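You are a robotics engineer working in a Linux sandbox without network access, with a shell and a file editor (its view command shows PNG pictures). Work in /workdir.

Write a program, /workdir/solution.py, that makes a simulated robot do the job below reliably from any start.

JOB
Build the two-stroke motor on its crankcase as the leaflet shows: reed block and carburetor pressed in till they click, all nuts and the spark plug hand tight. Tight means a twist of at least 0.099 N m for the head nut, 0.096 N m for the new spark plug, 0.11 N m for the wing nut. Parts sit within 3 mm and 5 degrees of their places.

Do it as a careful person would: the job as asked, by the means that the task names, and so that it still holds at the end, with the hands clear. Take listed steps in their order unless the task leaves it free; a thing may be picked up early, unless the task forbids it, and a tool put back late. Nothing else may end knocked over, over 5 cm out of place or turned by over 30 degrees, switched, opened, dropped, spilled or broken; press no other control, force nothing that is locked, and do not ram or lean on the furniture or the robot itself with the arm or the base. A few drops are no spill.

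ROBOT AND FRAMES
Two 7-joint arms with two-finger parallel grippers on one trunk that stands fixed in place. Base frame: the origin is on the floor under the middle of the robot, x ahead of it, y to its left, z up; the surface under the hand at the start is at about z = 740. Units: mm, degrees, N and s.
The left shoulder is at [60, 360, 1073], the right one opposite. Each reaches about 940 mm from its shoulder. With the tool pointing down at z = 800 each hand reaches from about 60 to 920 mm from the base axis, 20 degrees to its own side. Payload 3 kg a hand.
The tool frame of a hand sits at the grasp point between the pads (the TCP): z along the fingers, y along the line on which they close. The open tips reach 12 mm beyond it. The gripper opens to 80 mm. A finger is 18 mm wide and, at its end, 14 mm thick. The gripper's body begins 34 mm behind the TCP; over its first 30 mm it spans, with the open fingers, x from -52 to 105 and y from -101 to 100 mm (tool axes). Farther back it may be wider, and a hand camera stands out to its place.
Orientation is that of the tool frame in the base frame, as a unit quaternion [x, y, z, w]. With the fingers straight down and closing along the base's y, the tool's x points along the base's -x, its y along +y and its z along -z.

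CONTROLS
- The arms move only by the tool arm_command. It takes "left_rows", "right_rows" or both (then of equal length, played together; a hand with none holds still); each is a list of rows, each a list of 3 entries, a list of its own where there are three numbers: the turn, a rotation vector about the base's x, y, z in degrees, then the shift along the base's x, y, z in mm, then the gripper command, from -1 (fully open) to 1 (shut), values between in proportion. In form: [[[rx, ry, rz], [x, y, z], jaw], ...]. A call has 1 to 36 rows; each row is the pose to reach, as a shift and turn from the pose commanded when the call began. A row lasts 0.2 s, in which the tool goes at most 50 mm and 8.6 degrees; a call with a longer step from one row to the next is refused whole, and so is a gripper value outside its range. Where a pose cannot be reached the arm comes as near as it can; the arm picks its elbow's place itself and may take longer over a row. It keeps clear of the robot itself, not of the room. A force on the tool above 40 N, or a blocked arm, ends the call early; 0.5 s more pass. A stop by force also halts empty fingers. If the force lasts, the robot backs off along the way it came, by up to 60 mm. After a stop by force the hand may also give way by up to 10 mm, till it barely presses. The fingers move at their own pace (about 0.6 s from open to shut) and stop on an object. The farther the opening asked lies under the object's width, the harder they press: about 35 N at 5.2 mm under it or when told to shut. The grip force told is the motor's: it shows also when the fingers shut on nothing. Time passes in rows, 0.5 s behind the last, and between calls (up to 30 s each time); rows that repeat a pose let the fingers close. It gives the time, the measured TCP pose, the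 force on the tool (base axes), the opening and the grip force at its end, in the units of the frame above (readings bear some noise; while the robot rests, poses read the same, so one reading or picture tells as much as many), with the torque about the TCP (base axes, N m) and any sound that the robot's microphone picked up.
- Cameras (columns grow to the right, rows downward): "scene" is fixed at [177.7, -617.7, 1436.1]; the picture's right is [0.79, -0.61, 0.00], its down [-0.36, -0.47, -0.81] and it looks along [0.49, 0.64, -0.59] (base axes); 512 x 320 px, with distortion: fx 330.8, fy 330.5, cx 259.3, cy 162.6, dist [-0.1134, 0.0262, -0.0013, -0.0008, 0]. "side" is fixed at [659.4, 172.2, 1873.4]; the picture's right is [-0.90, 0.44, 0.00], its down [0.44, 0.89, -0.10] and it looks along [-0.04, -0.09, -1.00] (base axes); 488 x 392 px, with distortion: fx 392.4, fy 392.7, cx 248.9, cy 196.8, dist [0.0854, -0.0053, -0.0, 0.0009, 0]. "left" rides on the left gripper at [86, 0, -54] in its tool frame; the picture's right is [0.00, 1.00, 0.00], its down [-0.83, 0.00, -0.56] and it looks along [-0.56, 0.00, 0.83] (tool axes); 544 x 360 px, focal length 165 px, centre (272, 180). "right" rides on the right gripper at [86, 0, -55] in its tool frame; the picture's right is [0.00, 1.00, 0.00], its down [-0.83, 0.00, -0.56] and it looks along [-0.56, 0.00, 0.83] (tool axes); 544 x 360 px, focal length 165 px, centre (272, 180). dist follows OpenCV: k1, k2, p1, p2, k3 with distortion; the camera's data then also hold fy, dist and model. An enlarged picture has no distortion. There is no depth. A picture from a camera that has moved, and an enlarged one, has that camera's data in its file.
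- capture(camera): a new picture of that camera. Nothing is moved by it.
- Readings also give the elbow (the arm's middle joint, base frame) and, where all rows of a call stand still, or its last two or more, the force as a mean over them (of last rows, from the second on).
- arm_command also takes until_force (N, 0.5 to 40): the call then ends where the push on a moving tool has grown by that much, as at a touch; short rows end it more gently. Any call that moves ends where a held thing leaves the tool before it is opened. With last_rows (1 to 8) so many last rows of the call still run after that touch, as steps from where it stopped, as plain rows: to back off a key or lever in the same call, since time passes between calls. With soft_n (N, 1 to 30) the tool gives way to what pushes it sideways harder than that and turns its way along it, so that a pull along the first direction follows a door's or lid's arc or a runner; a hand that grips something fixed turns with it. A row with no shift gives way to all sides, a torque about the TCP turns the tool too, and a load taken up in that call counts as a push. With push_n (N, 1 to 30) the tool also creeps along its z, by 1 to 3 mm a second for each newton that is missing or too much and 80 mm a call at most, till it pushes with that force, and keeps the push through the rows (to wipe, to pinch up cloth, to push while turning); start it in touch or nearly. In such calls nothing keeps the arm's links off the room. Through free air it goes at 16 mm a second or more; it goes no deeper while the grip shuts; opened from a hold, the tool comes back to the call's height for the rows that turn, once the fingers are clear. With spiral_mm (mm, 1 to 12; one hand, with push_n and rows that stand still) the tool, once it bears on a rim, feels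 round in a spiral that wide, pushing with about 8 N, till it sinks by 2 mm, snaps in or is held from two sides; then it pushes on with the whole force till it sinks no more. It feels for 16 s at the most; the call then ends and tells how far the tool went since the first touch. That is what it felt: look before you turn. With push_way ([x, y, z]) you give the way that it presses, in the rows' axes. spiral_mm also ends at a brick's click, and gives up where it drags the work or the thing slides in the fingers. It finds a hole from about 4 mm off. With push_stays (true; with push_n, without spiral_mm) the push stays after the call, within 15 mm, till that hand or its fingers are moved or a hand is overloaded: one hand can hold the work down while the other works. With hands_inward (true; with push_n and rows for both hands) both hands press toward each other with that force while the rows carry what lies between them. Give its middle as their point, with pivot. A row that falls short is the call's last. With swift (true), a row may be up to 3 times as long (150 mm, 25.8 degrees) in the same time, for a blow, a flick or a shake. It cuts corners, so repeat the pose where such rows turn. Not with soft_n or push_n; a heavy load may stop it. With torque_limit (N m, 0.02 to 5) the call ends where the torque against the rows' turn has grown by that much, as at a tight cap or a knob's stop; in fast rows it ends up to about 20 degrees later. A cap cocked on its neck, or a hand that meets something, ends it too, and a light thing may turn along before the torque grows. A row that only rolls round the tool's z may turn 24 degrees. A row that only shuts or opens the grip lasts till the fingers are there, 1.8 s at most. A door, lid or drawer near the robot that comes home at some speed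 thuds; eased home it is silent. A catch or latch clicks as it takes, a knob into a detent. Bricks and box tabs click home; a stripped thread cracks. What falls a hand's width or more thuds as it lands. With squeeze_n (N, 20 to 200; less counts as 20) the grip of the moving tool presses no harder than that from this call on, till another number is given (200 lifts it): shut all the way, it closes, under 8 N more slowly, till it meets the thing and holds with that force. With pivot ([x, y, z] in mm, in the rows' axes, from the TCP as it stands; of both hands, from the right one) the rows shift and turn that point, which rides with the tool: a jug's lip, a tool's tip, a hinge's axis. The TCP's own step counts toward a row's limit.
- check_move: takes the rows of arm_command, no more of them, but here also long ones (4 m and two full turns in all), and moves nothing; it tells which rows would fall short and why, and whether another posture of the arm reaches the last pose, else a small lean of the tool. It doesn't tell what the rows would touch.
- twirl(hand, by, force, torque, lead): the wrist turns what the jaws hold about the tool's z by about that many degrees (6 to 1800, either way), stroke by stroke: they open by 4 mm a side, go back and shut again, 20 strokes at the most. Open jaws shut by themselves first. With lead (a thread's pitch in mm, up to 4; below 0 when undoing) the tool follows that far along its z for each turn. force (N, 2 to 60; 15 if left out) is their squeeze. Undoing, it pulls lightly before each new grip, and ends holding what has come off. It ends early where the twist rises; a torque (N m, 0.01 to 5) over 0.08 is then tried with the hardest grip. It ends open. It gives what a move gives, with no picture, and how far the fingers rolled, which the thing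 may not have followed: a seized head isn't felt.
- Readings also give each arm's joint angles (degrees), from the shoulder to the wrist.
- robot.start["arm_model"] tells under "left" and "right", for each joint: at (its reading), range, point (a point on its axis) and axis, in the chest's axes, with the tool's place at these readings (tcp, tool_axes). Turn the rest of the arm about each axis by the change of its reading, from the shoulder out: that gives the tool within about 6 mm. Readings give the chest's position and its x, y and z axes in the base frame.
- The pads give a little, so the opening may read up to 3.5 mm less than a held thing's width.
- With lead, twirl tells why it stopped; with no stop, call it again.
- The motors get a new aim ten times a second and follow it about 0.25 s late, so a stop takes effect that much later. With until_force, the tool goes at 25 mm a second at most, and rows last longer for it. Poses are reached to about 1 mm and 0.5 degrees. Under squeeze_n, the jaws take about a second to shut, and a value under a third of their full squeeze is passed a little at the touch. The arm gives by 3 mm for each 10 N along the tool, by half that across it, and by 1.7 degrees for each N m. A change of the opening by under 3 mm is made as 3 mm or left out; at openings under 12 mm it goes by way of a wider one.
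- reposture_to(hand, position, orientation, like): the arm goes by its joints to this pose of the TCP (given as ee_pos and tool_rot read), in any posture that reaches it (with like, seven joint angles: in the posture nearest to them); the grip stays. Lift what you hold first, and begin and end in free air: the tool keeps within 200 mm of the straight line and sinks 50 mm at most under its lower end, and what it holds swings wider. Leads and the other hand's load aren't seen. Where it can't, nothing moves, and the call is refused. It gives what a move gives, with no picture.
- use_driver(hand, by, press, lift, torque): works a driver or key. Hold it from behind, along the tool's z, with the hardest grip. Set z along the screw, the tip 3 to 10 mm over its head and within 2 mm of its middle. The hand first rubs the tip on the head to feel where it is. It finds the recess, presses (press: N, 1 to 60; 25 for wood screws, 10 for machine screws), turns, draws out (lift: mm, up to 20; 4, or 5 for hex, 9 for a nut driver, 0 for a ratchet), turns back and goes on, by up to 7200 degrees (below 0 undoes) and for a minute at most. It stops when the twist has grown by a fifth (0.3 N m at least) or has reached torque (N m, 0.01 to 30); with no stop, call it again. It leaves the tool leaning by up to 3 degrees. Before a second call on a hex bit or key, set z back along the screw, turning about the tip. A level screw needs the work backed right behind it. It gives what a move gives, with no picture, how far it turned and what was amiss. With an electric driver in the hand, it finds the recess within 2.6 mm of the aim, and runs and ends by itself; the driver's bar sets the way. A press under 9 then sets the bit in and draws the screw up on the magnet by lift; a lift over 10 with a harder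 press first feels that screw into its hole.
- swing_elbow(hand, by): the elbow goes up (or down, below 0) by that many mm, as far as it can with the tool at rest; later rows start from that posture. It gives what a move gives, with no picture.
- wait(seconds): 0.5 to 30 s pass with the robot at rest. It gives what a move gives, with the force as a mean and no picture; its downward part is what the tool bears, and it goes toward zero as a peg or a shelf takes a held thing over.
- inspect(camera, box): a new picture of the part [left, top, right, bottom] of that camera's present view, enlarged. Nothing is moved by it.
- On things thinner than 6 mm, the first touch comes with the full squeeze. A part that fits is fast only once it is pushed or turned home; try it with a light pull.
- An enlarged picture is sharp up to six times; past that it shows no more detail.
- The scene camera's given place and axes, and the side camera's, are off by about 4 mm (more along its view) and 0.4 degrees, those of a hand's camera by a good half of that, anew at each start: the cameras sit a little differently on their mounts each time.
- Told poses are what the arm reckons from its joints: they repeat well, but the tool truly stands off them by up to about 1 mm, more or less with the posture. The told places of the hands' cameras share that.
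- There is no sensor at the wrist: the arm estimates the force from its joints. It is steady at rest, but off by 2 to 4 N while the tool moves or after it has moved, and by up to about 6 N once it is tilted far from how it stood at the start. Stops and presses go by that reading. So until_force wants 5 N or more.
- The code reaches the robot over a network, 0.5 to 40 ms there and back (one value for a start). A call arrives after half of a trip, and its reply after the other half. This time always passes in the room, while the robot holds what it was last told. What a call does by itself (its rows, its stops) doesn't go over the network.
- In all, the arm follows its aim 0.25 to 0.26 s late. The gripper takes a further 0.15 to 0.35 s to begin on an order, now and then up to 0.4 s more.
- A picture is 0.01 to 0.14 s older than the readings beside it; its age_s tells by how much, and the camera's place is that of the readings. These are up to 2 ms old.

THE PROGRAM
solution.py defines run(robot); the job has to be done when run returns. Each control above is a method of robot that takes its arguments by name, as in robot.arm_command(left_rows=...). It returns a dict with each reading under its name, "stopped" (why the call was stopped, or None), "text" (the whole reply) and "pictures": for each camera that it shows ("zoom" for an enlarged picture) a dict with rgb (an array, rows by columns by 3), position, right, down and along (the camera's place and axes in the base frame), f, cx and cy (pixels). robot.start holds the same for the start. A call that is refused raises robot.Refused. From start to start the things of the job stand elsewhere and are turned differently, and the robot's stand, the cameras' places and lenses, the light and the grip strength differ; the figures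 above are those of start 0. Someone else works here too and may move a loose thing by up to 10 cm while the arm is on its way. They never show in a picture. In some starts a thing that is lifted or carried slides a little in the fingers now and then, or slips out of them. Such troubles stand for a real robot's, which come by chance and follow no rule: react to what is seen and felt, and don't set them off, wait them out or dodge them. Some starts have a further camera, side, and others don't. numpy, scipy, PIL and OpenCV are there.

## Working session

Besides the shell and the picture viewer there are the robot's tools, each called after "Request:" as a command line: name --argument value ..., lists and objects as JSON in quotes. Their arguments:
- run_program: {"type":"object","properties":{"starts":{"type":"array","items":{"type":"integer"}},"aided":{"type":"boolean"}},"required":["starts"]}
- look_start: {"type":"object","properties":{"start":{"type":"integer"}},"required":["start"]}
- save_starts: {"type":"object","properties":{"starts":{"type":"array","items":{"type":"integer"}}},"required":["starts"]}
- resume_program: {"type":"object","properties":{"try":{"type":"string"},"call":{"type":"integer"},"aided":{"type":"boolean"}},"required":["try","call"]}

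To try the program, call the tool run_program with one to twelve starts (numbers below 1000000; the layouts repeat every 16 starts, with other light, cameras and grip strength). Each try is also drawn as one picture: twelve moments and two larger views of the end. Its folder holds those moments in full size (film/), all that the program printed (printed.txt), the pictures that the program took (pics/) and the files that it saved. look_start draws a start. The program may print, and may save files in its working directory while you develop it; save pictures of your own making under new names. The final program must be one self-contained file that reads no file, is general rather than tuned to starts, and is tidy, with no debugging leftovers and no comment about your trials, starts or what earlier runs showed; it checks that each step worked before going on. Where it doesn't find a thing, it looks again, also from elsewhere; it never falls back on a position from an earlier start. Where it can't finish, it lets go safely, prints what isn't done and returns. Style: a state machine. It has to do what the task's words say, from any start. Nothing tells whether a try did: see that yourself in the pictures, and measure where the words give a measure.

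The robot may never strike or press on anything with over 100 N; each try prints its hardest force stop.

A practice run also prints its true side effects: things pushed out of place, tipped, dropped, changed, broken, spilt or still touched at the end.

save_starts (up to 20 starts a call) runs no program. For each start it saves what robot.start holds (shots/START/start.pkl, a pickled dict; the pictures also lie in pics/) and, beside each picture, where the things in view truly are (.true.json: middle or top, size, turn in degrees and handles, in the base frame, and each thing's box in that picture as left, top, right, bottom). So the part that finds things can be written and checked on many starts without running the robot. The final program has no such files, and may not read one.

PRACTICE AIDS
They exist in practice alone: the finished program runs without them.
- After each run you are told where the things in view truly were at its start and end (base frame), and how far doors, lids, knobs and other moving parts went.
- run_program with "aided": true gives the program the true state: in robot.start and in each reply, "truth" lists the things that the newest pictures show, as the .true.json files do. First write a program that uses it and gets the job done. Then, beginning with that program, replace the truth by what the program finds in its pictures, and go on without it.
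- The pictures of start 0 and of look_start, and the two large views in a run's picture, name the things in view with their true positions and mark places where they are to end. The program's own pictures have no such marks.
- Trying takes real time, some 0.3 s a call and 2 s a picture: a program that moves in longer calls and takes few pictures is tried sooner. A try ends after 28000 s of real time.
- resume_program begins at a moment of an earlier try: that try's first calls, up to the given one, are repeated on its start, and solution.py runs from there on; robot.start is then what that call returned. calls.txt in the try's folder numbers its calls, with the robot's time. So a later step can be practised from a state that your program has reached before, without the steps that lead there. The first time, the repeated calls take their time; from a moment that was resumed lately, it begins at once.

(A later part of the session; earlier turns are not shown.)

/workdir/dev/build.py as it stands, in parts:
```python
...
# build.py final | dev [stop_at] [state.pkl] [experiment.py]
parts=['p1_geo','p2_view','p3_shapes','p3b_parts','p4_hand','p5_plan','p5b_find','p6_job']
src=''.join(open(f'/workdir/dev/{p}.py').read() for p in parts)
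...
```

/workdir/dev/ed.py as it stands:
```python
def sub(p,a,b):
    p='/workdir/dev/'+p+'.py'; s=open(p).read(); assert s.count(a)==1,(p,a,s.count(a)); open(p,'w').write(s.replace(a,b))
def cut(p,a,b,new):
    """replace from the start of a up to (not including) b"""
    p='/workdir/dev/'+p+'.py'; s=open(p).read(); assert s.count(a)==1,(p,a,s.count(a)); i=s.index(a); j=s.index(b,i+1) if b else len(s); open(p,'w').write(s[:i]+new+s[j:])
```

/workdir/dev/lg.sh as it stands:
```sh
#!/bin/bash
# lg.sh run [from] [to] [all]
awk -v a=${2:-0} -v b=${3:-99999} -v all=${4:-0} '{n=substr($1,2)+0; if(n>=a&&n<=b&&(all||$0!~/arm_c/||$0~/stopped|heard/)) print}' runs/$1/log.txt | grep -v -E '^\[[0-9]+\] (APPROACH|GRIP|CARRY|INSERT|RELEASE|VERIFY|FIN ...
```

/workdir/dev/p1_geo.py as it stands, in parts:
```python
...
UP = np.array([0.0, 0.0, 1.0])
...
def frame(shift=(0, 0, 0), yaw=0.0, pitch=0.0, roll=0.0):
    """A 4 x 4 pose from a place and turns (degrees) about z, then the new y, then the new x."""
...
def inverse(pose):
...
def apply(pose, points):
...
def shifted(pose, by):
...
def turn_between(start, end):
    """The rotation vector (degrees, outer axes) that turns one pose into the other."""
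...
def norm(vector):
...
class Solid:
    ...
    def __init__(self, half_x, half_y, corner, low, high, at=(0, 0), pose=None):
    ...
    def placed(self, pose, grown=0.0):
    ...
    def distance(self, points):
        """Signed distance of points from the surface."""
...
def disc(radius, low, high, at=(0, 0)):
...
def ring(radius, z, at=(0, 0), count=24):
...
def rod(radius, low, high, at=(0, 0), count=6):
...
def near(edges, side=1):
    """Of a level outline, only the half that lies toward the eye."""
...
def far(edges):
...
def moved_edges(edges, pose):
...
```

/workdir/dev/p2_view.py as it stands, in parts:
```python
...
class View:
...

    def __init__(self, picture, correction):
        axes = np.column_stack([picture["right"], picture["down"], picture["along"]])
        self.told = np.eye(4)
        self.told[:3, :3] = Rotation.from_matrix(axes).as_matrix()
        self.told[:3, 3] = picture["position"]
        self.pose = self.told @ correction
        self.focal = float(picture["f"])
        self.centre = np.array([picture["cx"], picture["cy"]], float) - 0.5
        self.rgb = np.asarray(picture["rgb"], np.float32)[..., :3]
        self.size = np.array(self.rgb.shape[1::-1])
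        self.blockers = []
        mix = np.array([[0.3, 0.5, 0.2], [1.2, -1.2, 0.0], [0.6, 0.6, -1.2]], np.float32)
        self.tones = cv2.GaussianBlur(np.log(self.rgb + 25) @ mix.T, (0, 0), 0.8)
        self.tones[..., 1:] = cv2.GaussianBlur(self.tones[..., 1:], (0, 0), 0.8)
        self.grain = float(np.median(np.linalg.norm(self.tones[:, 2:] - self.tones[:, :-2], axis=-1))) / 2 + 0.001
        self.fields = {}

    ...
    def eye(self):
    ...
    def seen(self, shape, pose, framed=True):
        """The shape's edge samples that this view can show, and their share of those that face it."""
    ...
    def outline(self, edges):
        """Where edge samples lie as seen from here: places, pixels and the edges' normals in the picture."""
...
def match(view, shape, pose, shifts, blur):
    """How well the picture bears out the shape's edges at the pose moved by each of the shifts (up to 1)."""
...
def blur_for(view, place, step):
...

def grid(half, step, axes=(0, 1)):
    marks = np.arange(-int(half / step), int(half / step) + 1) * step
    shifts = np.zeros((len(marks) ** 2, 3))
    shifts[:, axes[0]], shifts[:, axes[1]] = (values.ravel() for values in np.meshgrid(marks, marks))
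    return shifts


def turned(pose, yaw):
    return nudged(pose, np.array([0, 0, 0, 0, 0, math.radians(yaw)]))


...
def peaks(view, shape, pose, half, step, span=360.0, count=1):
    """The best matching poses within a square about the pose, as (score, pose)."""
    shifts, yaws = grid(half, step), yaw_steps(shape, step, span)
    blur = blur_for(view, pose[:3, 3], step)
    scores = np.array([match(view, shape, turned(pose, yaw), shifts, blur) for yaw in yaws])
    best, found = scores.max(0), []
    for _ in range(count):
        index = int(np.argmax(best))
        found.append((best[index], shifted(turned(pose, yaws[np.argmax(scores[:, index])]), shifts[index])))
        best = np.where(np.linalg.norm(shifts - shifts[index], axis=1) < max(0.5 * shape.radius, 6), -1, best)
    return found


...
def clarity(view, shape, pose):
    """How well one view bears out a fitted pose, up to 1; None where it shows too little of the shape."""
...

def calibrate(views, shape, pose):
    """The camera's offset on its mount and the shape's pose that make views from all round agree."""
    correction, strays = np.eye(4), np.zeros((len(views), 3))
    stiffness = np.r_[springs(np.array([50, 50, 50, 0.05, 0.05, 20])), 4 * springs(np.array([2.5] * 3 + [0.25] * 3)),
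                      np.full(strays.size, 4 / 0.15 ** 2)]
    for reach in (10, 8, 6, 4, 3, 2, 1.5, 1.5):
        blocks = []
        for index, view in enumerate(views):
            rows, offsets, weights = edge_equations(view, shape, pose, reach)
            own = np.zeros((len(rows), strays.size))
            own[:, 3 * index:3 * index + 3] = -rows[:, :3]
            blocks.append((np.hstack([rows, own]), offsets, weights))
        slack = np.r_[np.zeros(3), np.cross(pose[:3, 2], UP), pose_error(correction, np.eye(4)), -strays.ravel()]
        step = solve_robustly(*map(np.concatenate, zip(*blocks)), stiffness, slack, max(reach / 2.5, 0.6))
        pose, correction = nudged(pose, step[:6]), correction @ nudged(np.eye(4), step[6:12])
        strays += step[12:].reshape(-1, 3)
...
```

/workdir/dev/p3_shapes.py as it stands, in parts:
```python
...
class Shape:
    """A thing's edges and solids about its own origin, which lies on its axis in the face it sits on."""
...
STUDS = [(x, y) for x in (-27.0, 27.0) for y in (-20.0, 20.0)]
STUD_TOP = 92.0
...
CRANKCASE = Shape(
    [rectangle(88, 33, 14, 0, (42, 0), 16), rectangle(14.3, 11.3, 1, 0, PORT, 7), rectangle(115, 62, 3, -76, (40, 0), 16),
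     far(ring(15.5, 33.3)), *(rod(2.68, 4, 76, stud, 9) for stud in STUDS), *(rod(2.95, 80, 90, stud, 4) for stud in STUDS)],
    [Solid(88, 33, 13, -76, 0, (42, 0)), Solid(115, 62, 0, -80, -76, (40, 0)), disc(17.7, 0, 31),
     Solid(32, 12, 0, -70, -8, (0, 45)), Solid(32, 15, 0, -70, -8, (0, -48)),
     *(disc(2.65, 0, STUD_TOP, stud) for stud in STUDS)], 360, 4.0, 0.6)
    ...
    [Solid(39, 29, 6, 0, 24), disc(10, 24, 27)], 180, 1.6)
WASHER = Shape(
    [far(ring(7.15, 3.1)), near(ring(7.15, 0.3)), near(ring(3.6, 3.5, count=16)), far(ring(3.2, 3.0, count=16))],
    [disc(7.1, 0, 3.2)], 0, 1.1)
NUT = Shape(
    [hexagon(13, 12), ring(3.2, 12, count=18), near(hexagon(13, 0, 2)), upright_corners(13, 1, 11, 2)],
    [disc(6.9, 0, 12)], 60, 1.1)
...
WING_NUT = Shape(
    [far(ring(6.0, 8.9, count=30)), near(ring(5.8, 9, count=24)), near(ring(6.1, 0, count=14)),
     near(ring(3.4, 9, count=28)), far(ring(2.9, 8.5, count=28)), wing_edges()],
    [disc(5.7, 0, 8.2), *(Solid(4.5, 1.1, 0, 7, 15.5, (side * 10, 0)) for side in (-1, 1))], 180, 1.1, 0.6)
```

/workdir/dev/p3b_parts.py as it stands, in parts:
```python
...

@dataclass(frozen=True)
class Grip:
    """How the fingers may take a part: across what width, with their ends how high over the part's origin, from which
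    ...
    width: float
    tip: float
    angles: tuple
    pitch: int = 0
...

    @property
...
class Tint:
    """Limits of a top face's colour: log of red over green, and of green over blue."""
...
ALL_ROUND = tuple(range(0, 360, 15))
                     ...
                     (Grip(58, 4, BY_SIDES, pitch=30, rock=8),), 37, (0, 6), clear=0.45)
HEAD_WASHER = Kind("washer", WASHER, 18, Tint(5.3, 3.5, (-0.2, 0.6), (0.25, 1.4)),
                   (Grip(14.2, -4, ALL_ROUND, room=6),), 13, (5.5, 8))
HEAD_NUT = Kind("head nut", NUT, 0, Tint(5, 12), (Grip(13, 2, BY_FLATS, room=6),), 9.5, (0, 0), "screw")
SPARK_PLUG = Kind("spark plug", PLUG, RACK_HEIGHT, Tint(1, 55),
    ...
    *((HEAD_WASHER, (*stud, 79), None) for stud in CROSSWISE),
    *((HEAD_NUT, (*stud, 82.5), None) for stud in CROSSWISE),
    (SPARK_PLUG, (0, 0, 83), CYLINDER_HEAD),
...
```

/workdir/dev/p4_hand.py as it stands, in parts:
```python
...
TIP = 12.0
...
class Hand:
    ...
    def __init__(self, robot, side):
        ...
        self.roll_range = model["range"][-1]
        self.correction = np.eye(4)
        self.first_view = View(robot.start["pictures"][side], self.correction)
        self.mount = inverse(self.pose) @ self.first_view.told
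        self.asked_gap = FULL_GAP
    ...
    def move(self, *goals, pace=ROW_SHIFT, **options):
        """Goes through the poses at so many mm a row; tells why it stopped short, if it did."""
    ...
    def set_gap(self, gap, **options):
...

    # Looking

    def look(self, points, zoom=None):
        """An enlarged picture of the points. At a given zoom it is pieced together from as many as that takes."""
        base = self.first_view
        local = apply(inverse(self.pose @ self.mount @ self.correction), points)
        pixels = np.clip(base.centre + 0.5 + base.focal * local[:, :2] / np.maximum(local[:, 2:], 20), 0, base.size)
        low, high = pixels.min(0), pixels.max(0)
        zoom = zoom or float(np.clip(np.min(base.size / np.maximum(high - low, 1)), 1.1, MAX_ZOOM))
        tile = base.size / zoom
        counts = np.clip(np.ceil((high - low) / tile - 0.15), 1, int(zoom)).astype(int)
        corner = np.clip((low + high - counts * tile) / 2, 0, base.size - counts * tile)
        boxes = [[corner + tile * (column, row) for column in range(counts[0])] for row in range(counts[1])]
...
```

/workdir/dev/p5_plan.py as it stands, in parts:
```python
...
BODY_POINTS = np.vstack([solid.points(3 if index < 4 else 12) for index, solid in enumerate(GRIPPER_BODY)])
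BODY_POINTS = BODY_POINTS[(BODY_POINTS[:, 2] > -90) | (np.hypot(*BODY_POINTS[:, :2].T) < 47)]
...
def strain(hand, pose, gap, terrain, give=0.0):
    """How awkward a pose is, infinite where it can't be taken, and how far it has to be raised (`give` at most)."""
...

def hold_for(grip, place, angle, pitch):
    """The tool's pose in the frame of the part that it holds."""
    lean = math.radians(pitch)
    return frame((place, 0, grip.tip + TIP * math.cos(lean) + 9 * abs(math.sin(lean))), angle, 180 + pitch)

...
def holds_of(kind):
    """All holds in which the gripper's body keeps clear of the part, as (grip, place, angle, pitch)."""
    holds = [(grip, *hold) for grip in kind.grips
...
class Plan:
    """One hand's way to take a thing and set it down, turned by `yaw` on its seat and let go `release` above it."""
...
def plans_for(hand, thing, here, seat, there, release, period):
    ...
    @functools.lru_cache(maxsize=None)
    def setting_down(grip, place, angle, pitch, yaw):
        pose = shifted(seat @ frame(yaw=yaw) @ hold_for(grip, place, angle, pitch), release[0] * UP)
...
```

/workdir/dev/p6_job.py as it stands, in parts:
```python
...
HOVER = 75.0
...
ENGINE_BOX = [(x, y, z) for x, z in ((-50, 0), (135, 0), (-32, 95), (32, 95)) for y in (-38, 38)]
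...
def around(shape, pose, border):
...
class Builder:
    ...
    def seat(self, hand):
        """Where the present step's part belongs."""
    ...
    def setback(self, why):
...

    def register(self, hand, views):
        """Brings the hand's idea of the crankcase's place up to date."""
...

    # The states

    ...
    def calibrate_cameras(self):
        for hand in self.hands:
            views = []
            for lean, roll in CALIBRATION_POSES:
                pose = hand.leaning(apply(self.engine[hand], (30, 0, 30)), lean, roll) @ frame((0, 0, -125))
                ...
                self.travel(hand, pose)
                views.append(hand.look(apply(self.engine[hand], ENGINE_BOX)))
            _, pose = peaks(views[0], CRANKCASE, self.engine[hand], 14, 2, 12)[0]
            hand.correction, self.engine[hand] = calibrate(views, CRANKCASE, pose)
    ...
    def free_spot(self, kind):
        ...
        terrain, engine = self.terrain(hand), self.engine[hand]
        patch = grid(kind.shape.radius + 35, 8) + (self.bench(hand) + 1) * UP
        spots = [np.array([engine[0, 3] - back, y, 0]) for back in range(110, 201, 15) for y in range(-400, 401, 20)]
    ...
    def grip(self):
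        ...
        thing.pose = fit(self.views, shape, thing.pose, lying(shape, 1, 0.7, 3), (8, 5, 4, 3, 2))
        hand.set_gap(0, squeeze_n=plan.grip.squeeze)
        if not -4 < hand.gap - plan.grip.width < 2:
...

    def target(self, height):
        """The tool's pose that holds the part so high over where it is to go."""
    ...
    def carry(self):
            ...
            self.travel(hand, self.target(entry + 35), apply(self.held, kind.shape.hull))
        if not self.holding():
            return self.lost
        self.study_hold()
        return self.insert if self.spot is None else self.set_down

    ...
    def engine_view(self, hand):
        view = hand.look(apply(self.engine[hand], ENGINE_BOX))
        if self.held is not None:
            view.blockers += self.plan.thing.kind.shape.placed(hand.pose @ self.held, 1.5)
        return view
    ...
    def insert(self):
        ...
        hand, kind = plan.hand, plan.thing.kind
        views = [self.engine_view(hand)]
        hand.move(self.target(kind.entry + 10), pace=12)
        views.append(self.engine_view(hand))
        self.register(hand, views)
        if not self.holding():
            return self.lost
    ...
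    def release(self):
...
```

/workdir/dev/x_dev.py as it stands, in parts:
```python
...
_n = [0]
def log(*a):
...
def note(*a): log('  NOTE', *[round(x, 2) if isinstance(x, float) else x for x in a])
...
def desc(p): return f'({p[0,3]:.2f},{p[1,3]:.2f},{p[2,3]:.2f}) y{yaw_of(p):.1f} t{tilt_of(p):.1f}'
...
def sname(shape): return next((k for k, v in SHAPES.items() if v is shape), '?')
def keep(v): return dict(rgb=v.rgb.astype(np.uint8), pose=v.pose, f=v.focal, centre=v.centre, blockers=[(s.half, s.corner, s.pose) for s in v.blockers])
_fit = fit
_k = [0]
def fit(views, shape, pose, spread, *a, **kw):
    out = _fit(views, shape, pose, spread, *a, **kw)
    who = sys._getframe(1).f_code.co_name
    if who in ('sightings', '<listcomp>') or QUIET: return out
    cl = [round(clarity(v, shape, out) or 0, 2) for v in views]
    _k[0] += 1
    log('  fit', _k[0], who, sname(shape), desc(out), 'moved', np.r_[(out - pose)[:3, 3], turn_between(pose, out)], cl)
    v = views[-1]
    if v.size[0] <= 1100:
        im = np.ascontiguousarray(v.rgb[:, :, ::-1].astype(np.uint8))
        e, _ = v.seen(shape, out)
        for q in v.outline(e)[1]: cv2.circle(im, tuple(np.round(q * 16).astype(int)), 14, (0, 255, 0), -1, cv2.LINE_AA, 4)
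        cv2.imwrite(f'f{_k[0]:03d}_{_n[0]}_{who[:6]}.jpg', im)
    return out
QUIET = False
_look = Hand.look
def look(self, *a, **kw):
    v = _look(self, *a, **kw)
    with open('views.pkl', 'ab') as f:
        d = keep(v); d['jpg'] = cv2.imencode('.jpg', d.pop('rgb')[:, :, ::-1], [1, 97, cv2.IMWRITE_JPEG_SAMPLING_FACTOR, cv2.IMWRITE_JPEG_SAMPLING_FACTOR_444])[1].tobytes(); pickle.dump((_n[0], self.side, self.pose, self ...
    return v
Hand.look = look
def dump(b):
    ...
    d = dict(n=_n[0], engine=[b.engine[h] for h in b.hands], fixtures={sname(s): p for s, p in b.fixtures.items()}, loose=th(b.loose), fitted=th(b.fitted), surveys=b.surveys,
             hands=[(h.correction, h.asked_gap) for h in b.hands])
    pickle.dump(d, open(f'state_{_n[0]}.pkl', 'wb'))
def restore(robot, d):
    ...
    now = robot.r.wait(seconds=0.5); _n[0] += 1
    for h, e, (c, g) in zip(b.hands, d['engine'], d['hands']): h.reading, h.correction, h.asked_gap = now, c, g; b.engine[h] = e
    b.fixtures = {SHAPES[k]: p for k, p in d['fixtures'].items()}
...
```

```bash
cd /workdir; cat > /tmp/e.py <<'E'
exec(open('/workdir/dev/ed.py').read())
# camera offset
sub('p2_view','def __init__(self, picture, correction):','def __init__(self, picture, correction, offset=0.0):')
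sub('p2_view','self.told[:3, 3] = picture["position"]','self.told[:3, 3] = np.asarray(picture["position"]) - offset')
sub('p2_view','def calibrate(views','''def track(view, shape, poses, shifts, step, spread, axes):
    """The shape's pose near the first of the poses, searched for at each of them moved by each of the shifts
    (along the axes), and how clearly the view shows it there."""
    shifts = shifts @ axes[:3, :3].T
    blur = blur_for(view, poses[0][:3, 3], step)
    scores = np.array([match(view, shape, pose, shifts, blur) - 0.003 * norm(turn_between(poses[0], pose)) for pose in poses])
    scores -= 0.004 * np.linalg.norm(shifts, axis=1)
    found = [fit([view], shape, shifted(poses[index], shifts[np.argmax(scores[index])]), spread,
                 (2.5 * blur, 1.5 * blur, 4, 3, 2), poses[0], axes) for index in np.argsort(-scores.max(1))[:3]]
    return max(((pose, clarity(view, shape, pose) or 0.0) for pose in found), key=lambda seen: seen[1])


def calibrate(views''')
cut('p2_view','def grid(half','def turned','''def grid(step, *spans):
    """Shifts at a spacing of `step` within the spans (low, high) along x, y and z."""
    marks = [np.arange(math.ceil(low / step), math.floor(high / step) + 1) * step for low, high in spans]
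    return np.stack(np.meshgrid(*marks), -1).reshape(-1, 3).astype(float)


def square(step, half):
    return grid(step, (-half, half), (-half, half), (0, 0))


''')
sub('p2_view','grid(half, step), yaw_steps','square(step, half), yaw_steps')
sub('p6_job','grid(kind.shape.radius + 35, 8)','square(8, kind.shape.radius + 35)')
sub('p4_hand','''        self.correction = np.eye(4)
''','''        self.correction, self.offset = np.eye(4), np.zeros(3)
''')
sub('p4_hand','''                    self.correction)
        view.blockers = [solid.placed(self.pose) for''','''                    self.correction, self.offset)
        view.tool = view.told @ inverse(self.mount)
        view.blockers = [solid.placed(view.tool) for''')
sub('p4_hand','''    # Looking
''','''    # Looking

    def settle_mount(self, poses, views):
        """Parts the camera's told place into its mount on the tool and an offset that is the same at all poses."""
        rows = np.vstack([np.hstack([pose[:3, :3], np.eye(3)[:, :2]]) for pose in poses])
        apart = np.concatenate([(view.told - pose)[:3, 3] for pose, view in zip(poses, views)])
        self.mount[:3, 3], self.offset[:2] = np.split(np.linalg.lstsq(rows, apart, rcond=None)[0], [3])
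        turns = Rotation.from_matrix([pose[:3, :3].T @ view.told[:3, :3] for pose, view in zip(poses, views)])
        self.mount[:3, :3] = turns.mean().as_matrix()
        for view in views:
            view.told = view.pose = shifted(view.told, -self.offset)
''')
sub('p6_job','''            views = []
            for lean''','''            poses, views = [], []
            for lean''')
sub('p6_job','''                views.append(hand.look(apply(self.engine[hand], ENGINE_BOX)))
''','''                poses.append(hand.pose)
                views.append(hand.look(apply(self.engine[hand], ENGINE_BOX)))
            hand.settle_mount(poses, views)
''')
sub('x_dev','hands=[(h.correction, h.asked_gap) for','hands=[(h.correction, h.asked_gap, h.offset, h.mount) for')
sub('x_dev',"for h, e, (c, g) in zip(b.hands, d['engine'], d['hands']): h.reading, h.correction, h.asked_gap = now, c, g;","for h, e, c in zip(b.hands, d['engine'], d['hands']): h.reading = now; h.correction, h.asked_gap, h.offset, h.mount = c;")
sub('x_dev',"pickle.dump((_n[0], self.side, self.pose,","pickle.dump((_n[0], self.side, v.tool,")
# overlay logging for track
cut('x_dev','_fit = fit','QUIET = False','''_fit = fit
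_k = [0]
def show(views, shape, pose, out, who):
    cl = [round(clarity(v, shape, out) or 0, 2) for v in views]
    _k[0] += 1
    log('  fit', _k[0], who, sname(shape), desc(out), 'moved', np.r_[(out - pose)[:3, 3], turn_between(pose, out)], cl)
    v = views[-1]
    if v.size[0] <= 1100:
        im = np.ascontiguousarray(v.rgb[:, :, ::-1].astype(np.uint8))
        e, _ = v.seen(shape, out)
        for q in v.outline(e)[1]: cv2.circle(im, tuple(np.round(q * 16).astype(int)), 14, (0, 255, 0), -1, cv2.LINE_AA, 4)
        cv2.imwrite(f'f{_k[0]:03d}_{_n[0]}_{who[:6]}.jpg', im)
def fit(views, shape, pose, spread, *a, **kw):
    out = _fit(views, shape, pose, spread, *a, **kw)
    who = sys._getframe(1).f_code.co_name
    if who not in ('sightings', '<listcomp>', 'track', '<genexpr>'): show(views, shape, pose, out, who)
    return out
_track = track
def track(view, shape, poses, *a, **kw):
    out = _track(view, shape, poses, *a, **kw)
    show([view], shape, poses[0], out[0], sys._getframe(1).f_code.co_name)
    return out
''')
# shapes
cut('p3_shapes','WASHER = Shape(','NUT = Shape(\n    [hexagon','''WASHER = Shape(
    [far(ring(7.12, 3.72)), near(ring(7.12, 0.25)), near(ring(3.96, 4, count=16)), far(ring(3.2, 3.26, count=16))],
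    [disc(7.0, 0, 3.7)], 0, 1.1)
''')
sub('p3_shapes','*(rod(2.95, 80, 90, stud, 4) for stud in STUDS)],','*(rod(2.95, 80, 90, stud, 4) for stud in STUDS),\n     *(far(ring(2.1, STUD_TOP, stud, 8)) for stud in STUDS)],')
sub('p3b_parts','(*stud, 82.5)','(*stud, 83)')
sub('p3b_parts','Tint(5.3, 3.5,','Tint(5.3, 4,')
sub('p3b_parts','    tip: float\n','    tips: tuple\n')
import re
p='/workdir/dev/p3b_parts.py'; s=open(p).read()
s=re.sub(r'Grip\(([\d.]+), (-?[\d.]+),',r'Grip(\1, (\2,),',s)
s=s.replace('Grip(58, (29,)','Grip(58, (29, 35, 41)').replace('Grip(23.4, (33,)','Grip(23.4, (33, 39)').replace('Grip(58, (4,)','Grip(58, (4, 9, 13)').replace('Grip(14.2, (-4,), ALL_ROUND, room=6),), 13, (5.5, 8))','Grip(14.2, (-6.3,), ALL_ROUND, room=6),), 13, (7.3, 9.5))').replace('6),), 9.5, (0, 0), "screw")','6),), 9, (0, 0), "screw")').replace('Grip(58, (-7,)','Grip(58, (-7.5,)')
open(p,'w').write(s)
sub('p5_plan','def hold_for(grip, place, angle, pitch):','def hold_for(tip, place, angle, pitch):')
sub('p5_plan','grip.tip + TIP','tip + TIP')
cut('p5_plan','    """All holds in which','@dataclass\nclass Plan','''    """All holds in which the gripper's body keeps clear of the part, as (grip, tip, place, angle, pitch)."""
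    holds = [(grip, *hold) for grip in kind.grips
             for hold in itertools.product(grip.tips, grip.places, grip.angles, range(-grip.pitch, grip.pitch + 1, 5))]
    return [hold for hold in holds
            if all(solid.distance(apply(hold_for(*hold[1:]), BODY_POINTS[::3])).min() > 3 for solid in kind.shape.solids)]


''')
cut('p5_plan','    def setting_down(',None,'''    def setting_down(gap, tip, place, angle, pitch, yaw):
        pose = shifted(seat @ frame(yaw=yaw) @ hold_for(tip, place, angle, pitch), release[0] * UP)
        return strain(hand, pose, gap, there, release[1] - release[0])

    for grip, tip, place, angle, pitch in holds_of(thing.kind):
        hold = hold_for(tip, place, angle, pitch)
        awkward = max(0.8 * pitch, -2 * pitch) + 0.8 * abs(place) + 1.5 * (tip - grip.tips[0])
        cost, rock = min((strain(hand, thing.pose @ hold @ frame(roll=rock), grip.open_gap, here)[0] + 4 * abs(rock), rock)
                         for rock in np.unique(np.linspace(-grip.rock, grip.rock, 7)))
        for yaw in range(0, 360, period) if cost < math.inf else ():
            turns = (angle, pitch, yaw) if place else ((angle + yaw) % 360, pitch, 0)
            more, raised = setting_down(grip.open_gap, tip, place, *turns)
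            if more < math.inf:
                yield Plan(awkward + cost + more, hand, thing, grip, hold, rock, yaw, release[0] + raised)
''')
cut('p6_job','        hand.set_gap(0, squeeze_n','    def target(self','''        self.held = inverse(self.views[-1].tool) @ thing.pose
        note("before", self.held[:3, 3], "plan", inverse(plan.hold)[:3, 3])
        hand.set_gap(0, squeeze_n=plan.grip.squeeze)
        if not -4 < hand.gap - plan.grip.width < 2 + 0.4 * abs(plan.rock):
            hand.set_gap(plan.grip.open_gap)
            hand.move(shifted(hand.pose, HOVER * UP), pace=20)
            self.held = None
            self.setback("the grip missed it")
            return self.survey
        self.held[1, 3] = (frame(roll=-plan.rock) @ inverse(plan.hold))[1, 3]
        hand.move(shifted(hand.pose, 25 * UP), pace=6)
        if self.holding():
            self.study_hold()
        return self.carry

    def holding(self):
        return self.plan.hand.gap > self.plan.grip.width - 4

    def study_hold(self):
        """Looks where the part now lies in the fingers; tells how clearly it was seen."""
        plan = self.plan
        shape = plan.thing.kind.shape
        view = plan.hand.look(around(shape, plan.hand.pose @ self.held, 5))
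        step, small = 0.5 * shape.step, shape is WASHER or shape is NUT or shape is WING_NUT
        turn = min(6.0, math.degrees(2.5 * step / shape.radius))
        poses = [view.tool @ frame(pitch=turn * pitch, roll=turn * roll) @ self.held
                 for pitch in (0, -1, 1, -2, 2, -3, 3) for roll in (0, -1, 1)]
        shifts = grid(step, (0, 0) if small else (-4, 4), (-2.5, 2.5), (-3, 12))
        spread = np.array([0.06 if small else 1.0, 1, 3, 2, 2, 1.5 if shape.period else 0.01])
        pose, clear = track(view, shape, poses, shifts, step, spread, view.tool)
        held = inverse(view.tool) @ pose
        note("held", held[:3, 3], "slid", (held - self.held)[:3, 3], turn_between(self.held, held), clear)
        self.held = held
        return clear

''')
cut('p6_job','    def register(self','    # The states','''    def motor(self):
        """The crankcase and what is on it as one shape."""
        edges = [moved_edges(thing.kind.shape.edges, thing.pose) for thing in self.fitted if thing.kind.finish != "screw"]
        return Shape([CRANKCASE.edges, *edges],
                     CRANKCASE.solids + [solid for thing in self.fitted for solid in thing.solids], 360, 2.0, 0.1)

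    def register(self, hand, views):
        """Brings the hand's idea of the crankcase's place up to date."""
        spread = np.array([0.1, 0.1, 0.05, 0.01, 0.01, 0.05])
        self.engine[hand] = fit(views, self.motor(), self.engine[hand], spread, (4, 3, 2, 1.5))

''')
sub('p6_job','''        views = [self.engine_view(hand)]
        hand.move(self.target(kind.entry + 10), pace=12)
        views.append(self.engine_view(hand))
        self.register(hand, views)
''','''        self.register(hand, [self.engine_view(hand)])
        hand.move(self.target(kind.entry + 8), pace=12)
''')
sub('p6_job','''        view = hand.look(apply(self.engine[hand], ENGINE_BOX))
        if self.held is not None:
            view.blockers += self.plan.thing.kind.shape.placed(hand.pose @ self.held, 1.5)''','''        top = self.seat(hand)[:3, 3] + self.step[0].entry * UP
        view = hand.look(top + grid(45, (-45, 45), (-45, 45), (0, 0)) - 12 * UP)
        if self.held is not None:
            view.blockers += self.plan.thing.kind.shape.placed(view.tool @ self.held, 1.5)''')
sub('p6_job','''        if not self.holding():
            return self.lost
        self.study_hold()
        return self.insert if''','''        if not self.holding():
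            return self.lost
        self.study_hold()
        return self.insert if''')
E
python /tmp/e.py; python dev/build.py dev 9
```

```text
1485 lines
```

Request:
run_program --starts '[0,4,7,9]' --aided true

```text
start 0: the program ran to its end; ended at 553 s after 261 calls; force stops 0; side effects: none; picture: runs/012_start0/film.png
truly, at the start (base frame, mm): base gasket middle [676.0, 365.0, 761.0], turned -98.0 degrees; finned cylinder middle [785.0, 240.0, 766.0], turned -101.0 degrees; head gasket middle [659.0, 246.0, 761.0], turned -98.0 degrees; cylinder head middle [776.0, 393.0, 754.0], turned -99.0 degrees; head washer middle [607.0, 390.0, 760.0], turned -98.0 degrees; head washer middle [599.0, 340.0, 760.0], turned -98.0 degrees; head washer middle [592.0, 291.0, 760.0], turned -98.0 degrees; head washer middle [585.0, 241.0, 760.0], turned -98.0 degrees; filter dish middle [754.0, -153.0, 745.0], turned -104.0 degrees; pleated filter middle [804.0, -238.0, 754.0], turned -108.0 degrees; filter cover middle [721.0, -350.0, 745.0], turned -101.0 degrees; head nut middle [603.0, -137.0, 746.0], turned -53.0 degrees; head nut middle [674.0, -187.0, 746.0], turned -42.0 degrees; head nut middle [648.0, -97.0, 746.0], turned -31.0 degrees; head nut middle [614.0, -288.0, 746.0], turned -33.0 degrees; new spark plug middle [929.0, -164.0, 789.0], turned -106.0 degrees
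truly, at the end (base frame, mm): base gasket middle [735.0, 80.0, 821.0], turned -90.0 degrees; finned cylinder middle [735.0, 88.0, 848.0], turned -90.0 degrees; head gasket middle [736.0, 80.0, 874.0], turned -90.0 degrees; cylinder head middle [736.0, 80.0, 889.0], turned -90.0 degrees; head washer middle [715.0, 53.0, 901.0], turned 5.0 degrees; head washer middle [755.0, 107.0, 901.0], turned 5.0 degrees; head washer middle [755.0, 54.0, 901.0], turned -39.0 degrees; filter dish middle [754.0, -153.0, 745.0], turned -104.0 degrees; pleated filter middle [804.0, -238.0, 754.0], turned -108.0 degrees; filter cover middle [721.0, -350.0, 745.0], turned -101.0 degrees; head nut middle [755.0, 53.0, 909.0], turned -36.0 degrees; head nut middle [674.0, -187.0, 746.0], turned -42.0 degrees; head nut middle [648.0, -97.0, 746.0], turned -31.0 degrees; head nut middle [614.0, -288.0, 746.0], turned -33.0 degrees; new spark plug middle [929.0, -164.0, 789.0], turned -106.0 degrees; reed block middle [910.0, -227.0, 766.0], turned -106.0 degrees

start 4: the program ran to its end; ended at 547 s after 260 calls; force stops 0; side effects: none; picture: runs/012_start4/film.png
truly, at the start (base frame, mm): base gasket middle [713.0, 404.0, 761.0], turned -91.0 degrees; finned cylinder middle [809.0, 272.0, 766.0], turned -95.0 degrees; head gasket middle [711.0, 284.0, 761.0], turned -91.0 degrees; cylinder head middle [829.0, 413.0, 754.0], turned -75.0 degrees; head washer middle [641.0, 420.0, 760.0], turned -91.0 degrees; head washer middle [640.0, 370.0, 760.0], turned -91.0 degrees; head washer middle [640.0, 320.0, 760.0], turned -91.0 degrees; head washer middle [639.0, 270.0, 760.0], turned -91.0 degrees; filter dish middle [728.0, -165.0, 745.0], turned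 -89.0 degrees; pleated filter middle [715.0, -236.0, 754.0], turned -81.0 degrees; filter cover middle [748.0, -352.0, 745.0], turned -77.0 degrees; head nut middle [609.0, -23.0, 746.0], turned -65.0 degrees; head nut middle [602.0, -147.0, 746.0], turned -108.0 degrees; head nut middle [552.0, -158.0, 746.0], turned -61.0 degrees; head nut middle [582.0, -297.0, 746.0], turned -66.0 degrees; new spark plug middle [911.0, -184.0, 789.0], turned -111.0 degrees
truly, at the end (base frame, mm): base gasket middle [735.0, 80.0, 821.0], turned -90.0 degrees; finned cylinder middle [735.0, 88.0, 848.0], turned -90.0 degrees; head gasket middle [735.0, 80.0, 874.0], turned -90.0 degrees; cylinder head middle [736.0, 79.0, 889.0], turned -90.0 degrees; head washer middle [755.0, 53.0, 901.0], turned -31.0 degrees; filter dish middle [728.0, -165.0, 745.0], turned -89.0 degrees; pleated filter middle [715.0, -236.0, 754.0], turned -81.0 degrees; filter cover middle [748.0, -352.0, 745.0], turned -77.0 degrees; head nut middle [609.0, -23.0, 746.0], turned -65.0 degrees; head nut middle [755.0, 53.0, 909.0], turned -95.0 degrees; head nut middle [552.0, -158.0, 746.0], turned -61.0 degrees; head nut middle [582.0, -297.0, 746.0], turned -66.0 degrees; new spark plug middle [911.0, -184.0, 789.0], turned -111.0 degrees; reed block middle [887.0, -246.0, 766.0], turned -111.0 degrees; small carburetor middle [857.0, -327.0, 804.0], turned -111.0 degrees; wing nut middle [635.0, -253.0, 749.0], turned -87.0 degrees

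start 7: the program ran to its end; ended at 409 s after 260 calls; force stops 0; side effects: none; picture: runs/012_start7/film.png
truly, at the start (base frame, mm): base gasket middle [655.0, 407.0, 761.0], turned -77.0 degrees; finned cylinder middle [816.0, 241.0, 766.0], turned -103.0 degrees; head gasket middle [682.0, 290.0, 761.0], turned -77.0 degrees; cylinder head middle [844.0, 400.0, 754.0], turned -117.0 degrees; head washer middle [582.0, 405.0, 760.0], turned -77.0 degrees; head washer middle [593.0, 357.0, 760.0], turned -77.0 degrees; head washer middle [604.0, 308.0, 760.0], turned -77.0 degrees; head washer middle [616.0, 259.0, 760.0], turned -77.0 degrees; filter dish middle [849.0, -83.0, 745.0], turned -81.0 degrees; pleated filter middle [740.0, -201.0, 754.0], turned -73.0 degrees; filter cover middle [743.0, -376.0, 745.0], turned -80.0 degrees; head nut middle [621.0, -161.0, 746.0], turned -63.0 degrees; head nut middle [610.0, -213.0, 746.0], turned -86.0 degrees; head nut middle [701.0, -109.0, 746.0], turned -49.0 degrees; head nut middle [652.0, -283.0, 746.0], turned -65.0 degrees; new spark plug middle [879.0, -197.0, 789.0], turned -100.0 degrees
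truly, at the end (base frame, mm): base gasket middle [735.0, 80.0, 821.0], turned -90.0 degrees; finned cylinder middle [735.0, 88.0, 848.0], turned -90.0 degrees; head gasket middle [735.0, 80.0, 874.0], turned -90.0 degrees; cylinder head middle [735.0, 80.0, 889.0], turned 91.0 degrees; head washer middle [715.0, 53.0, 901.0], turned 13.0 degrees; head washer middle [755.0, 107.0, 901.0], turned 13.0 degrees; head washer middle [715.0, 107.0, 901.0], turned -41.0 degrees; head washer middle [755.0, 53.0, 901.0], turned -31.0 degrees; filter dish middle [849.0, -83.0, 745.0], turned -81.0 degrees; pleated filter middle [740.0, -201.0, 754.0], turned -73.0 degrees; filter cover middle [743.0, -376.0, 745.0], turned -80.0 degrees; head nut middle [904.0, 26.0, 747.0], turned -79.0 degrees; head nut middle [610.0, -213.0, 746.0], turned -86.0 degrees; head nut middle [701.0, -109.0, 746.0], turned -49.0 degrees; head nut middle [652.0, -283.0, 746.0], turned -65.0 degrees; new spark plug middle [879.0, -197.0, 789.0], turned -100.0 degrees

start 9: the program ran to its end; ended at 549 s after 261 calls; force stops 0; side effects: none; picture: runs/012_start9/film.png
truly, at the start (base frame, mm): base gasket middle [713.0, 374.0, 761.0], turned -95.0 degrees; finned cylinder middle [829.0, 232.0, 766.0], turned -103.0 degrees; head gasket middle [703.0, 254.0, 761.0], turned -95.0 degrees; cylinder head middle [819.0, 400.0, 754.0], turned -106.0 degrees; head washer middle [642.0, 395.0, 760.0], turned -95.0 degrees; filter dish middle [751.0, -133.0, 745.0], turned -104.0 degrees; pleated filter middle [791.0, -213.0, 754.0], turned -89.0 degrees; filter cover middle [778.0, -375.0, 745.0], turned -108.0 degrees; head nut middle [574.0, -88.0, 746.0],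 turned -113.0 degrees; head nut middle [613.0, -68.0, 746.0], turned -50.0 degrees; head nut middle [583.0, -207.0, 746.0], turned -42.0 degrees; head nut middle [632.0, -186.0, 746.0], turned -34.0 degrees; new spark plug middle [878.0, -142.0, 789.0], turned -92.0 degrees; reed block middle [876.0, -208.0, 766.0], turned -92.0 degrees; small carburetor middle [872.0, -294.0, 804.0], turned -92.0 degrees; wing nut middle [553.0, -334.0, 749.0], turned -82.0 degrees
truly, at the end (base frame, mm): base gasket middle [735.0, 80.0, 821.0], turned -90.0 degrees; finned cylinder middle [735.0, 88.0, 848.0], turned -90.0 degrees; head gasket middle [736.0, 80.0, 874.0], turned -90.0 degrees; cylinder head middle [735.0, 80.0, 889.0], turned 90.0 degrees; head washer middle [755.0, 53.0, 901.0], turned -38.0 degrees; filter dish middle [751.0, -133.0, 745.0], turned -104.0 degrees; pleated filter middle [791.0, -213.0, 754.0], turned -89.0 degrees; filter cover middle [778.0, -375.0, 745.0], turned -108.0 degrees; head nut middle [574.0, -88.0, 746.0], turned -113.0 degrees; head nut middle [613.0, -68.0, 746.0], turned -50.0 degrees; head nut middle [755.0, 53.0, 909.0], turned -41.0 degrees; head nut middle [632.0, -186.0, 746.0], turned -34.0 degrees; new spark plug middle [878.0, -142.0, 789.0], turned -92.0 degrees; reed block middle [876.0, -208.0, 766.0], turned -92.0 degrees; small carburetor middle [872.0, -294.0, 804.0], turned -92.0 degrees; wing nut middle [553.0, -334.0, 749.0], turned -82.0 degrees
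```

```bash
cd /workdir; W=420 dev/lg.sh 012_start0 240 999 1 | sed 's/the force on the tool changed by as much as was asked.*/FORCE/'; echo; W=300 dev/lg.sh 012_start7 240 999 1| sed 's/the force on the tool changed by as much as was asked.*/FORCE/'; grep -h -E "NOTE (held|before)" runs/012_start9/log.txt | sed -E 's/ +/ /g' | tail -22
```

```text
[240] fit 58 grip NUT (603.19,-137.23,739.52) y-23.0 t0.0 moved [0.27 -0.09 -0.33 -0. -0. 0.75] [0.76, 0.77]
[240] NOTE before [-0.21 0.89 14.57] plan [0. 0. 14.]
[241] arm_c l 1 {'squeeze_n': 200.0} [602.4, -137.9, 754.0] F [-0.6, -0.6, 1.5] M [0.06, 0.04, 0.05] gap 14.1 34.9 t 374.8 
[242] arm_c l 5 [602.9, -138.0, 779.5] F [-0.2, -1.3, 0.7] M [0.35, -0.01, -0.14] gap 14.1 34.9 t 376.3 
[243] fit 59 study_hold NUT (602.97,-138.17,765.03) y-23.5 t0.1 moved [-0.21 -0.13 0.37 -0.07 -0.06 -0.03] [0.72]
[243] NOTE held [-0.19 -0.25 14.2 ] slid [0.02 -0.25 -0.37] [-0.01 -0.09 0.02] 0.72
[244] arm_c l 12 [755.6, 53.9, 960.3] F [-0.7, -0.6, 0.3] M [0.2, -0.12, -0.11] gap 14.1 35.3 t 379.6 
[245] fit 60 study_hold NUT (755.55,53.69,946.26) y1.1 t0.1 moved [-0. 0.04 0.03 0.01 -0.08 0.33] [0.71]
[245] NOTE held [-0.17 -0.22 14.18] slid [0.02 0.03 -0.03] [-0.05 -0.06 -0.33] 0.71
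[246] fit 61 register ? (735.91,80.28,820.06) y-90.1 t0.0 moved [-0.16 0.07 -0.04 0. -0. -0.02] [0.67]
[247] arm_c l 3 [756.5, 53.5, 934.4] F [-1.4, -0.9, 1.0] M [0.22, -0.17, -0.1] gap 14.1 34.7 t 381.1 
[248] fit 62 study_hold NUT (756.54,53.04,920.22) y0.8 t0.1 moved [-0.02 0.01 0.01 -0.03 0.03 -0.18] [0.7]
[248] NOTE held [-0.15 -0.22 14.17] slid [0.02 -0. -0.01] [0.04 0.01 0.18] 0.7
[249] arm_c l 4 [755.4, 53.2, 928.9] F [-1.0, -1.3, 1.4] M [0.13, -0.15, -0.09] gap 14.1 35.5 t 382.6 
[250] arm_c l 4 [755.7, 53.5, 928.9] F [-1.1, -0.5, 0.9] M [0.08, -0.22, -0.11] gap 14.1 35.2 t 383.9 
[251] arm_c l 4 [755.8, 53.5, 928.6] F [-0.9, -0.6, 0.5] M [0.06, -0.07, -0.05] gap 14.1 35.8 t 385.2 
[252] arm_c l 4 [755.9, 53.6, 928.5] F [-1.1, -0.7, 0.8] M [0.05, -0.03, -0.03] gap 14.1 35.1 t 386.6 
[253] arm_c l 15 {'until_force': 6} [755.7, 53.1, 923.1] F [-1.6, -0.3, 1.6] M [-0.01, -0.2, -0.1] gap 14.1 34.8 t 389.9 stopped in row 14 (left hand): FORCE
[253] NOTE touch at 5.85
[253] SCREW head nut 8
[254] twirl l 0 {'by': 1800, 'force': 15, 'torque': 0.16, 'lead': 1.0} [755.4, 53.3, 921.3] F [-0.3, -1.0, 0.7] M [0.09, 0.01, 0.12] gap 24.3 0.0 t 452.6 fingers rolled: 1070.0 strokes: 7
[254] NOTE screwed to 4.06
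[255] twirl l 0 {'by': 1800, 'force': 15, 'torque': 0.16, 'lead': 1.0} [755.3, 53.4, 919.3] F [-0.1, -0.7, 0.7] M [0.11, -0.12, 0.05] gap 23.7 0.2 t 513.5 fingers rolled: 900.0 strokes: 6
[255] NOTE screwed to 2.05
[256] twirl l 0 {'by': 1800, 'force': 15, 'torque': 0.16, 'lead': 1.0} [755.5, 53.3, 919.3] F [-0.9, -0.2, 0.4] M [0.02, -0.07, -0.07] gap 21.8 0.0 t 548.3 fingers rolled: 199.0 strokes: 4 stopped: the twist at the wrist rose to the torque asked for
[256] NOTE screwed to 2.06
[257] arm_c l 1 [755.5, 53.3, 919.3] F [-0.8, -0.2, 0.4] M [0.04, -0.07, -0.04] gap 24.6 0.0 t 549.5 
[258] arm_c l 2 [755.3, 53.8, 928.3] F [-1.1, -0.2, 0.2] M [0.14, -0.07, -0.12] gap 24.6 0.0 t 550.5 
[259] arm_c l 2 [755.0, 53.2, 963.3] F [-0.4, -0.1, 0.6] M [0.06, 0.02, -0.05] gap 24.6 0.0 t 551.5 
[260] arm_c l 1 [755.0, 53.3, 963.2] F [-0.4, -0.1, 0.6] M [0.05, 0.02, -0.07] gap 79.7 0.1 t 552.8 
[261] fit 63 verify NUT (755.80,53.26,902.89) y-1.7 t0.1 moved [-0.03 -0.02 -0.19 0.03 0.14 -1.59] [0.68]
[261] END 606

[240] arm_c l 9 {'until_force': 10} [622.8, -162.6, 753.8] F [-3.9, 0.3, 2.4] M [0.04, -0.32, 0.04] gap 24.8 0.1 t 369.1 
[241] fit 58 grip NUT (622.32,-163.31,737.64) y-33.5 t0.0 moved [0.25 -0.9 -1.69 -0. -0. -1.03] [0.67, 0.57]
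[241] NOTE before [-0.55 -0.75 15.94] plan [0. 0. 14.]
[242] arm_c l 1 {'squeeze_n': 200.0} [622.0, -162.8, 753.6] F [-4.0, 0.1, 2.8] M [0.1, -0.39, -0.02] gap 14.1 34.9 t 370.2 
[243] arm_c l 5 [622.3, -163.2, 778.5] F [-4.7, 0.2, -0.3] M [0.03, -0.5, -0.04] gap 14.1 35.1 t 371.8 
[244] fit 59 study_hold NUT (622.49,-163.58,763.07) y-33.0 t0.9 moved [0.13 0.09 0.67 -0.8 -0.58 0.54] [0.58]
[244] NOTE held [-0.53 0.15 15.27] slid [0.02 0.15 -0.67] [-0.15 -0.98 -0.53] 0.58
[245] arm_c l 12 [755.0, 53.6, 961.3] F [-1.0, -0.4, 1.7] M [-0.01, -0.08, 0.02] gap 14.1 35.2 t 375.0 
[246] fit 60 study_hold NUT (755.06,53.93,945.94) y-0.3 t0.4 moved [-0.02 -0.01 0.01 -0.03 -0.03 0.41] [0.55]
[246] NOTE held [-0.52 0.14 15.25] slid [0.01 -0.01 -0.01] [0.02 -0.04 -0.41] 0.55
[247] fit 61 register ? (735.28,80.41,818.83) y-90.1 t0.1 moved [-0.02 -0.14 0.03 -0. 0. -0.03] [0.65]
[248] arm_c l 3 [755.1, 53.5, 934.2] F [-5.2, 0.4, 0.9] M [0.02, -0.45, 0.01] gap 14.1 35.1 t 376.4 
[249] fit 62 study_hold NUT (755.33,53.73,918.86) y0.0 t0.2 moved [0.04 0.09 0.04 0.07 -0.27 0.31] [0.52]
[249] NOTE held [-0.51 0.24 15.21] slid [0.01 0.1 -0.04] [-0.2 -0.2 -0.31] 0.52
[250] arm_c l 4 [754.9, 52.3, 928.1] F [-4.0, 1.7, 0.8] M [-0.14, -0.42, -0.09] gap 14.1 34.8 t 377.8 
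[251] arm_c l 4 [755.1, 53.9, 928.7] F [-4.5, 2.7, -0.6] M [-0.25, -0.47, -0.08] gap 14.1 34.6 t 379.1 
[252] arm_c l 4 [755.4, 53.2, 928.4] F [-3.8, 1.8, 0.1] M [-0.13, -0.45, -0.03] gap 14.1 35.1 t 380.4 
[253] arm_c l 4 [754.5, 53.0, 928.3] F [-3.3, 1.3, -0.4] M [-0.04, -0.44, 0.11] gap 14.1 34.7 t 381.8 
[254] arm_c l 15 {'until_force': 6} [754.6, 52.7, 926.1] F [-3.4, 0.7, 0.0] M [0.02, -0.47, 0.04] gap 14.1 35.0 t 384.4 stopped in row 10 (left hand): FORCE
[254] NOTE touch at 9.09
[254] SCREW head nut 8
[255] twirl l 0 {'by': 1800, 'force': 15, 'torque': 0.16, 'lead': 1.0} [755.1, 52.9, 923.3] F [-2.2, -1.0, 0.9] M [0.21, -0.36, 0.06] gap 5.5 18.7 t 405.2 heard: thud fingers rolled: 170.0 strokes: 2 stopped: the grip shut on nothing
[255] NOTE screwed to 6.29
[256] arm_c l 1 [755.1, 52.9, 923.3] F [-2.5, -1.3, 0.6] M [0.17, -0.37, -0.03] gap 25.4 0.1 t 406.1 
[257] arm_c l 2 [755.3, 53.0, 932.3] F [-2.3, 0.0, 1.5] M [0.07, -0.24, -0.13] gap 25.4 0.2 t 407.0 
[258] arm_c l 2 [755.1, 53.0, 967.2] F [-3.1, -3.6, 1.3] M [0.39, -0.49, -0.17] gap 25.4 0.1 t 407.9 
[259] arm_c l 1 [755.1, 53.2, 967.1] F [-3.2, -3.2, 1.4] M [0.3, -0.5, -0.18] gap 79.8 0.2 t 409.2 
[260] fit 63 verify NUT (755.17,53.10,901.57) y0.3 t0.2 moved [-0.09 -0.18 -0.22 0.17 0.05 0.39] [0.08]
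[260] END 492
[129] NOTE held [-0.4 0.03 15.96] slid [-0. 0.07 -0.04] [0.05 0.1 0.11] 0.51
[132] NOTE held [-0.5 -0.02 16.09] slid [-0.1 -0.05 0.13] [-0.01 -0.15 -0.12] 0.53
[147] NOTE before [0.41 0.53 6.15] plan [0. 0. 5.7]
[150] NOTE held [ 0.41 -0.08 6.01] slid [-0. -0.08 -0.14] [ 1.2 -0.39 0. ] 0.74
[152] NOTE held [ 0.41 -0.1 5.96] slid [-0. -0.02 -0.05] [-0.03 0.15 0. ] 0.72
[155] NOTE held [ 0.41 -0.09 5.98] slid [-0. 0.01 0.02] [ 0.12 -0.14 0. ] 0.73
[171] NOTE before [0.94 0.21 5.7 ] plan [0. 0. 5.7]
[174] NOTE held [ 0.94 -0.07 5.74] slid [-0. -0.07 0.04] [-0.11 -0.24 -0. ] 0.73
[176] NOTE held [ 0.94 -0.05 5.73] slid [-0. 0.02 -0.01] [-0.03 0.09 0. ] 0.75
[179] NOTE held [ 0.93 -0.04 5.72] slid [-0. 0.01 -0.01] [-0.12 -0.04 -0. ] 0.69
[195] NOTE before [ 0.31 -1.24 6.11] plan [0. 0. 5.7]
[198] NOTE held [0.32 0.05 5.75] slid [ 0. 0.05 -0.36] [-3.14 -0.92 0. ] 0.69
[200] NOTE held [0.32 0.06 5.72] slid [-0. 0.01 -0.03] [-0.15 0.13 0. ] 0.67
[203] NOTE held [0.32 0.09 5.73] slid [-0. 0.03 0.01] [-0.03 -0.05 0. ] 0.66
[219] NOTE before [0.07 0. 6.1 ] plan [0. 0. 5.7]
[222] NOTE held [ 0.07 -0.07 5.91] slid [ 0. -0.07 -0.2 ] [ 0.54 -0.86 0. ] 0.76
[224] NOTE held [ 0.07 -0.08 5.9 ] slid [-0. -0.02 -0.01] [0.03 0.15 0. ] 0.76
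[227] NOTE held [ 0.07 -0.09 5.87] slid [ 0. -0.01 -0.02] [ 0.19 -0.12 -0. ] 0.65
[242] NOTE before [ 0.77 -0.2 13.12] plan [ 0. 0. 14.]
[245] NOTE held [ 0.79 -0.06 12.97] slid [ 0.02 -0.06 -0.15] [-0.08 -0.32 -0.12] 0.78
[247] NOTE held [ 0.81 -0.06 12.96] slid [ 0.02 -0.01 -0.02] [ 0.11 -0.02 0.08] 0.64
[250] NOTE held [ 0.83 -0.07 12.93] slid [ 0.02 -0.01 -0.03] [-0.01 -0.08 -0.07] 0.6
```

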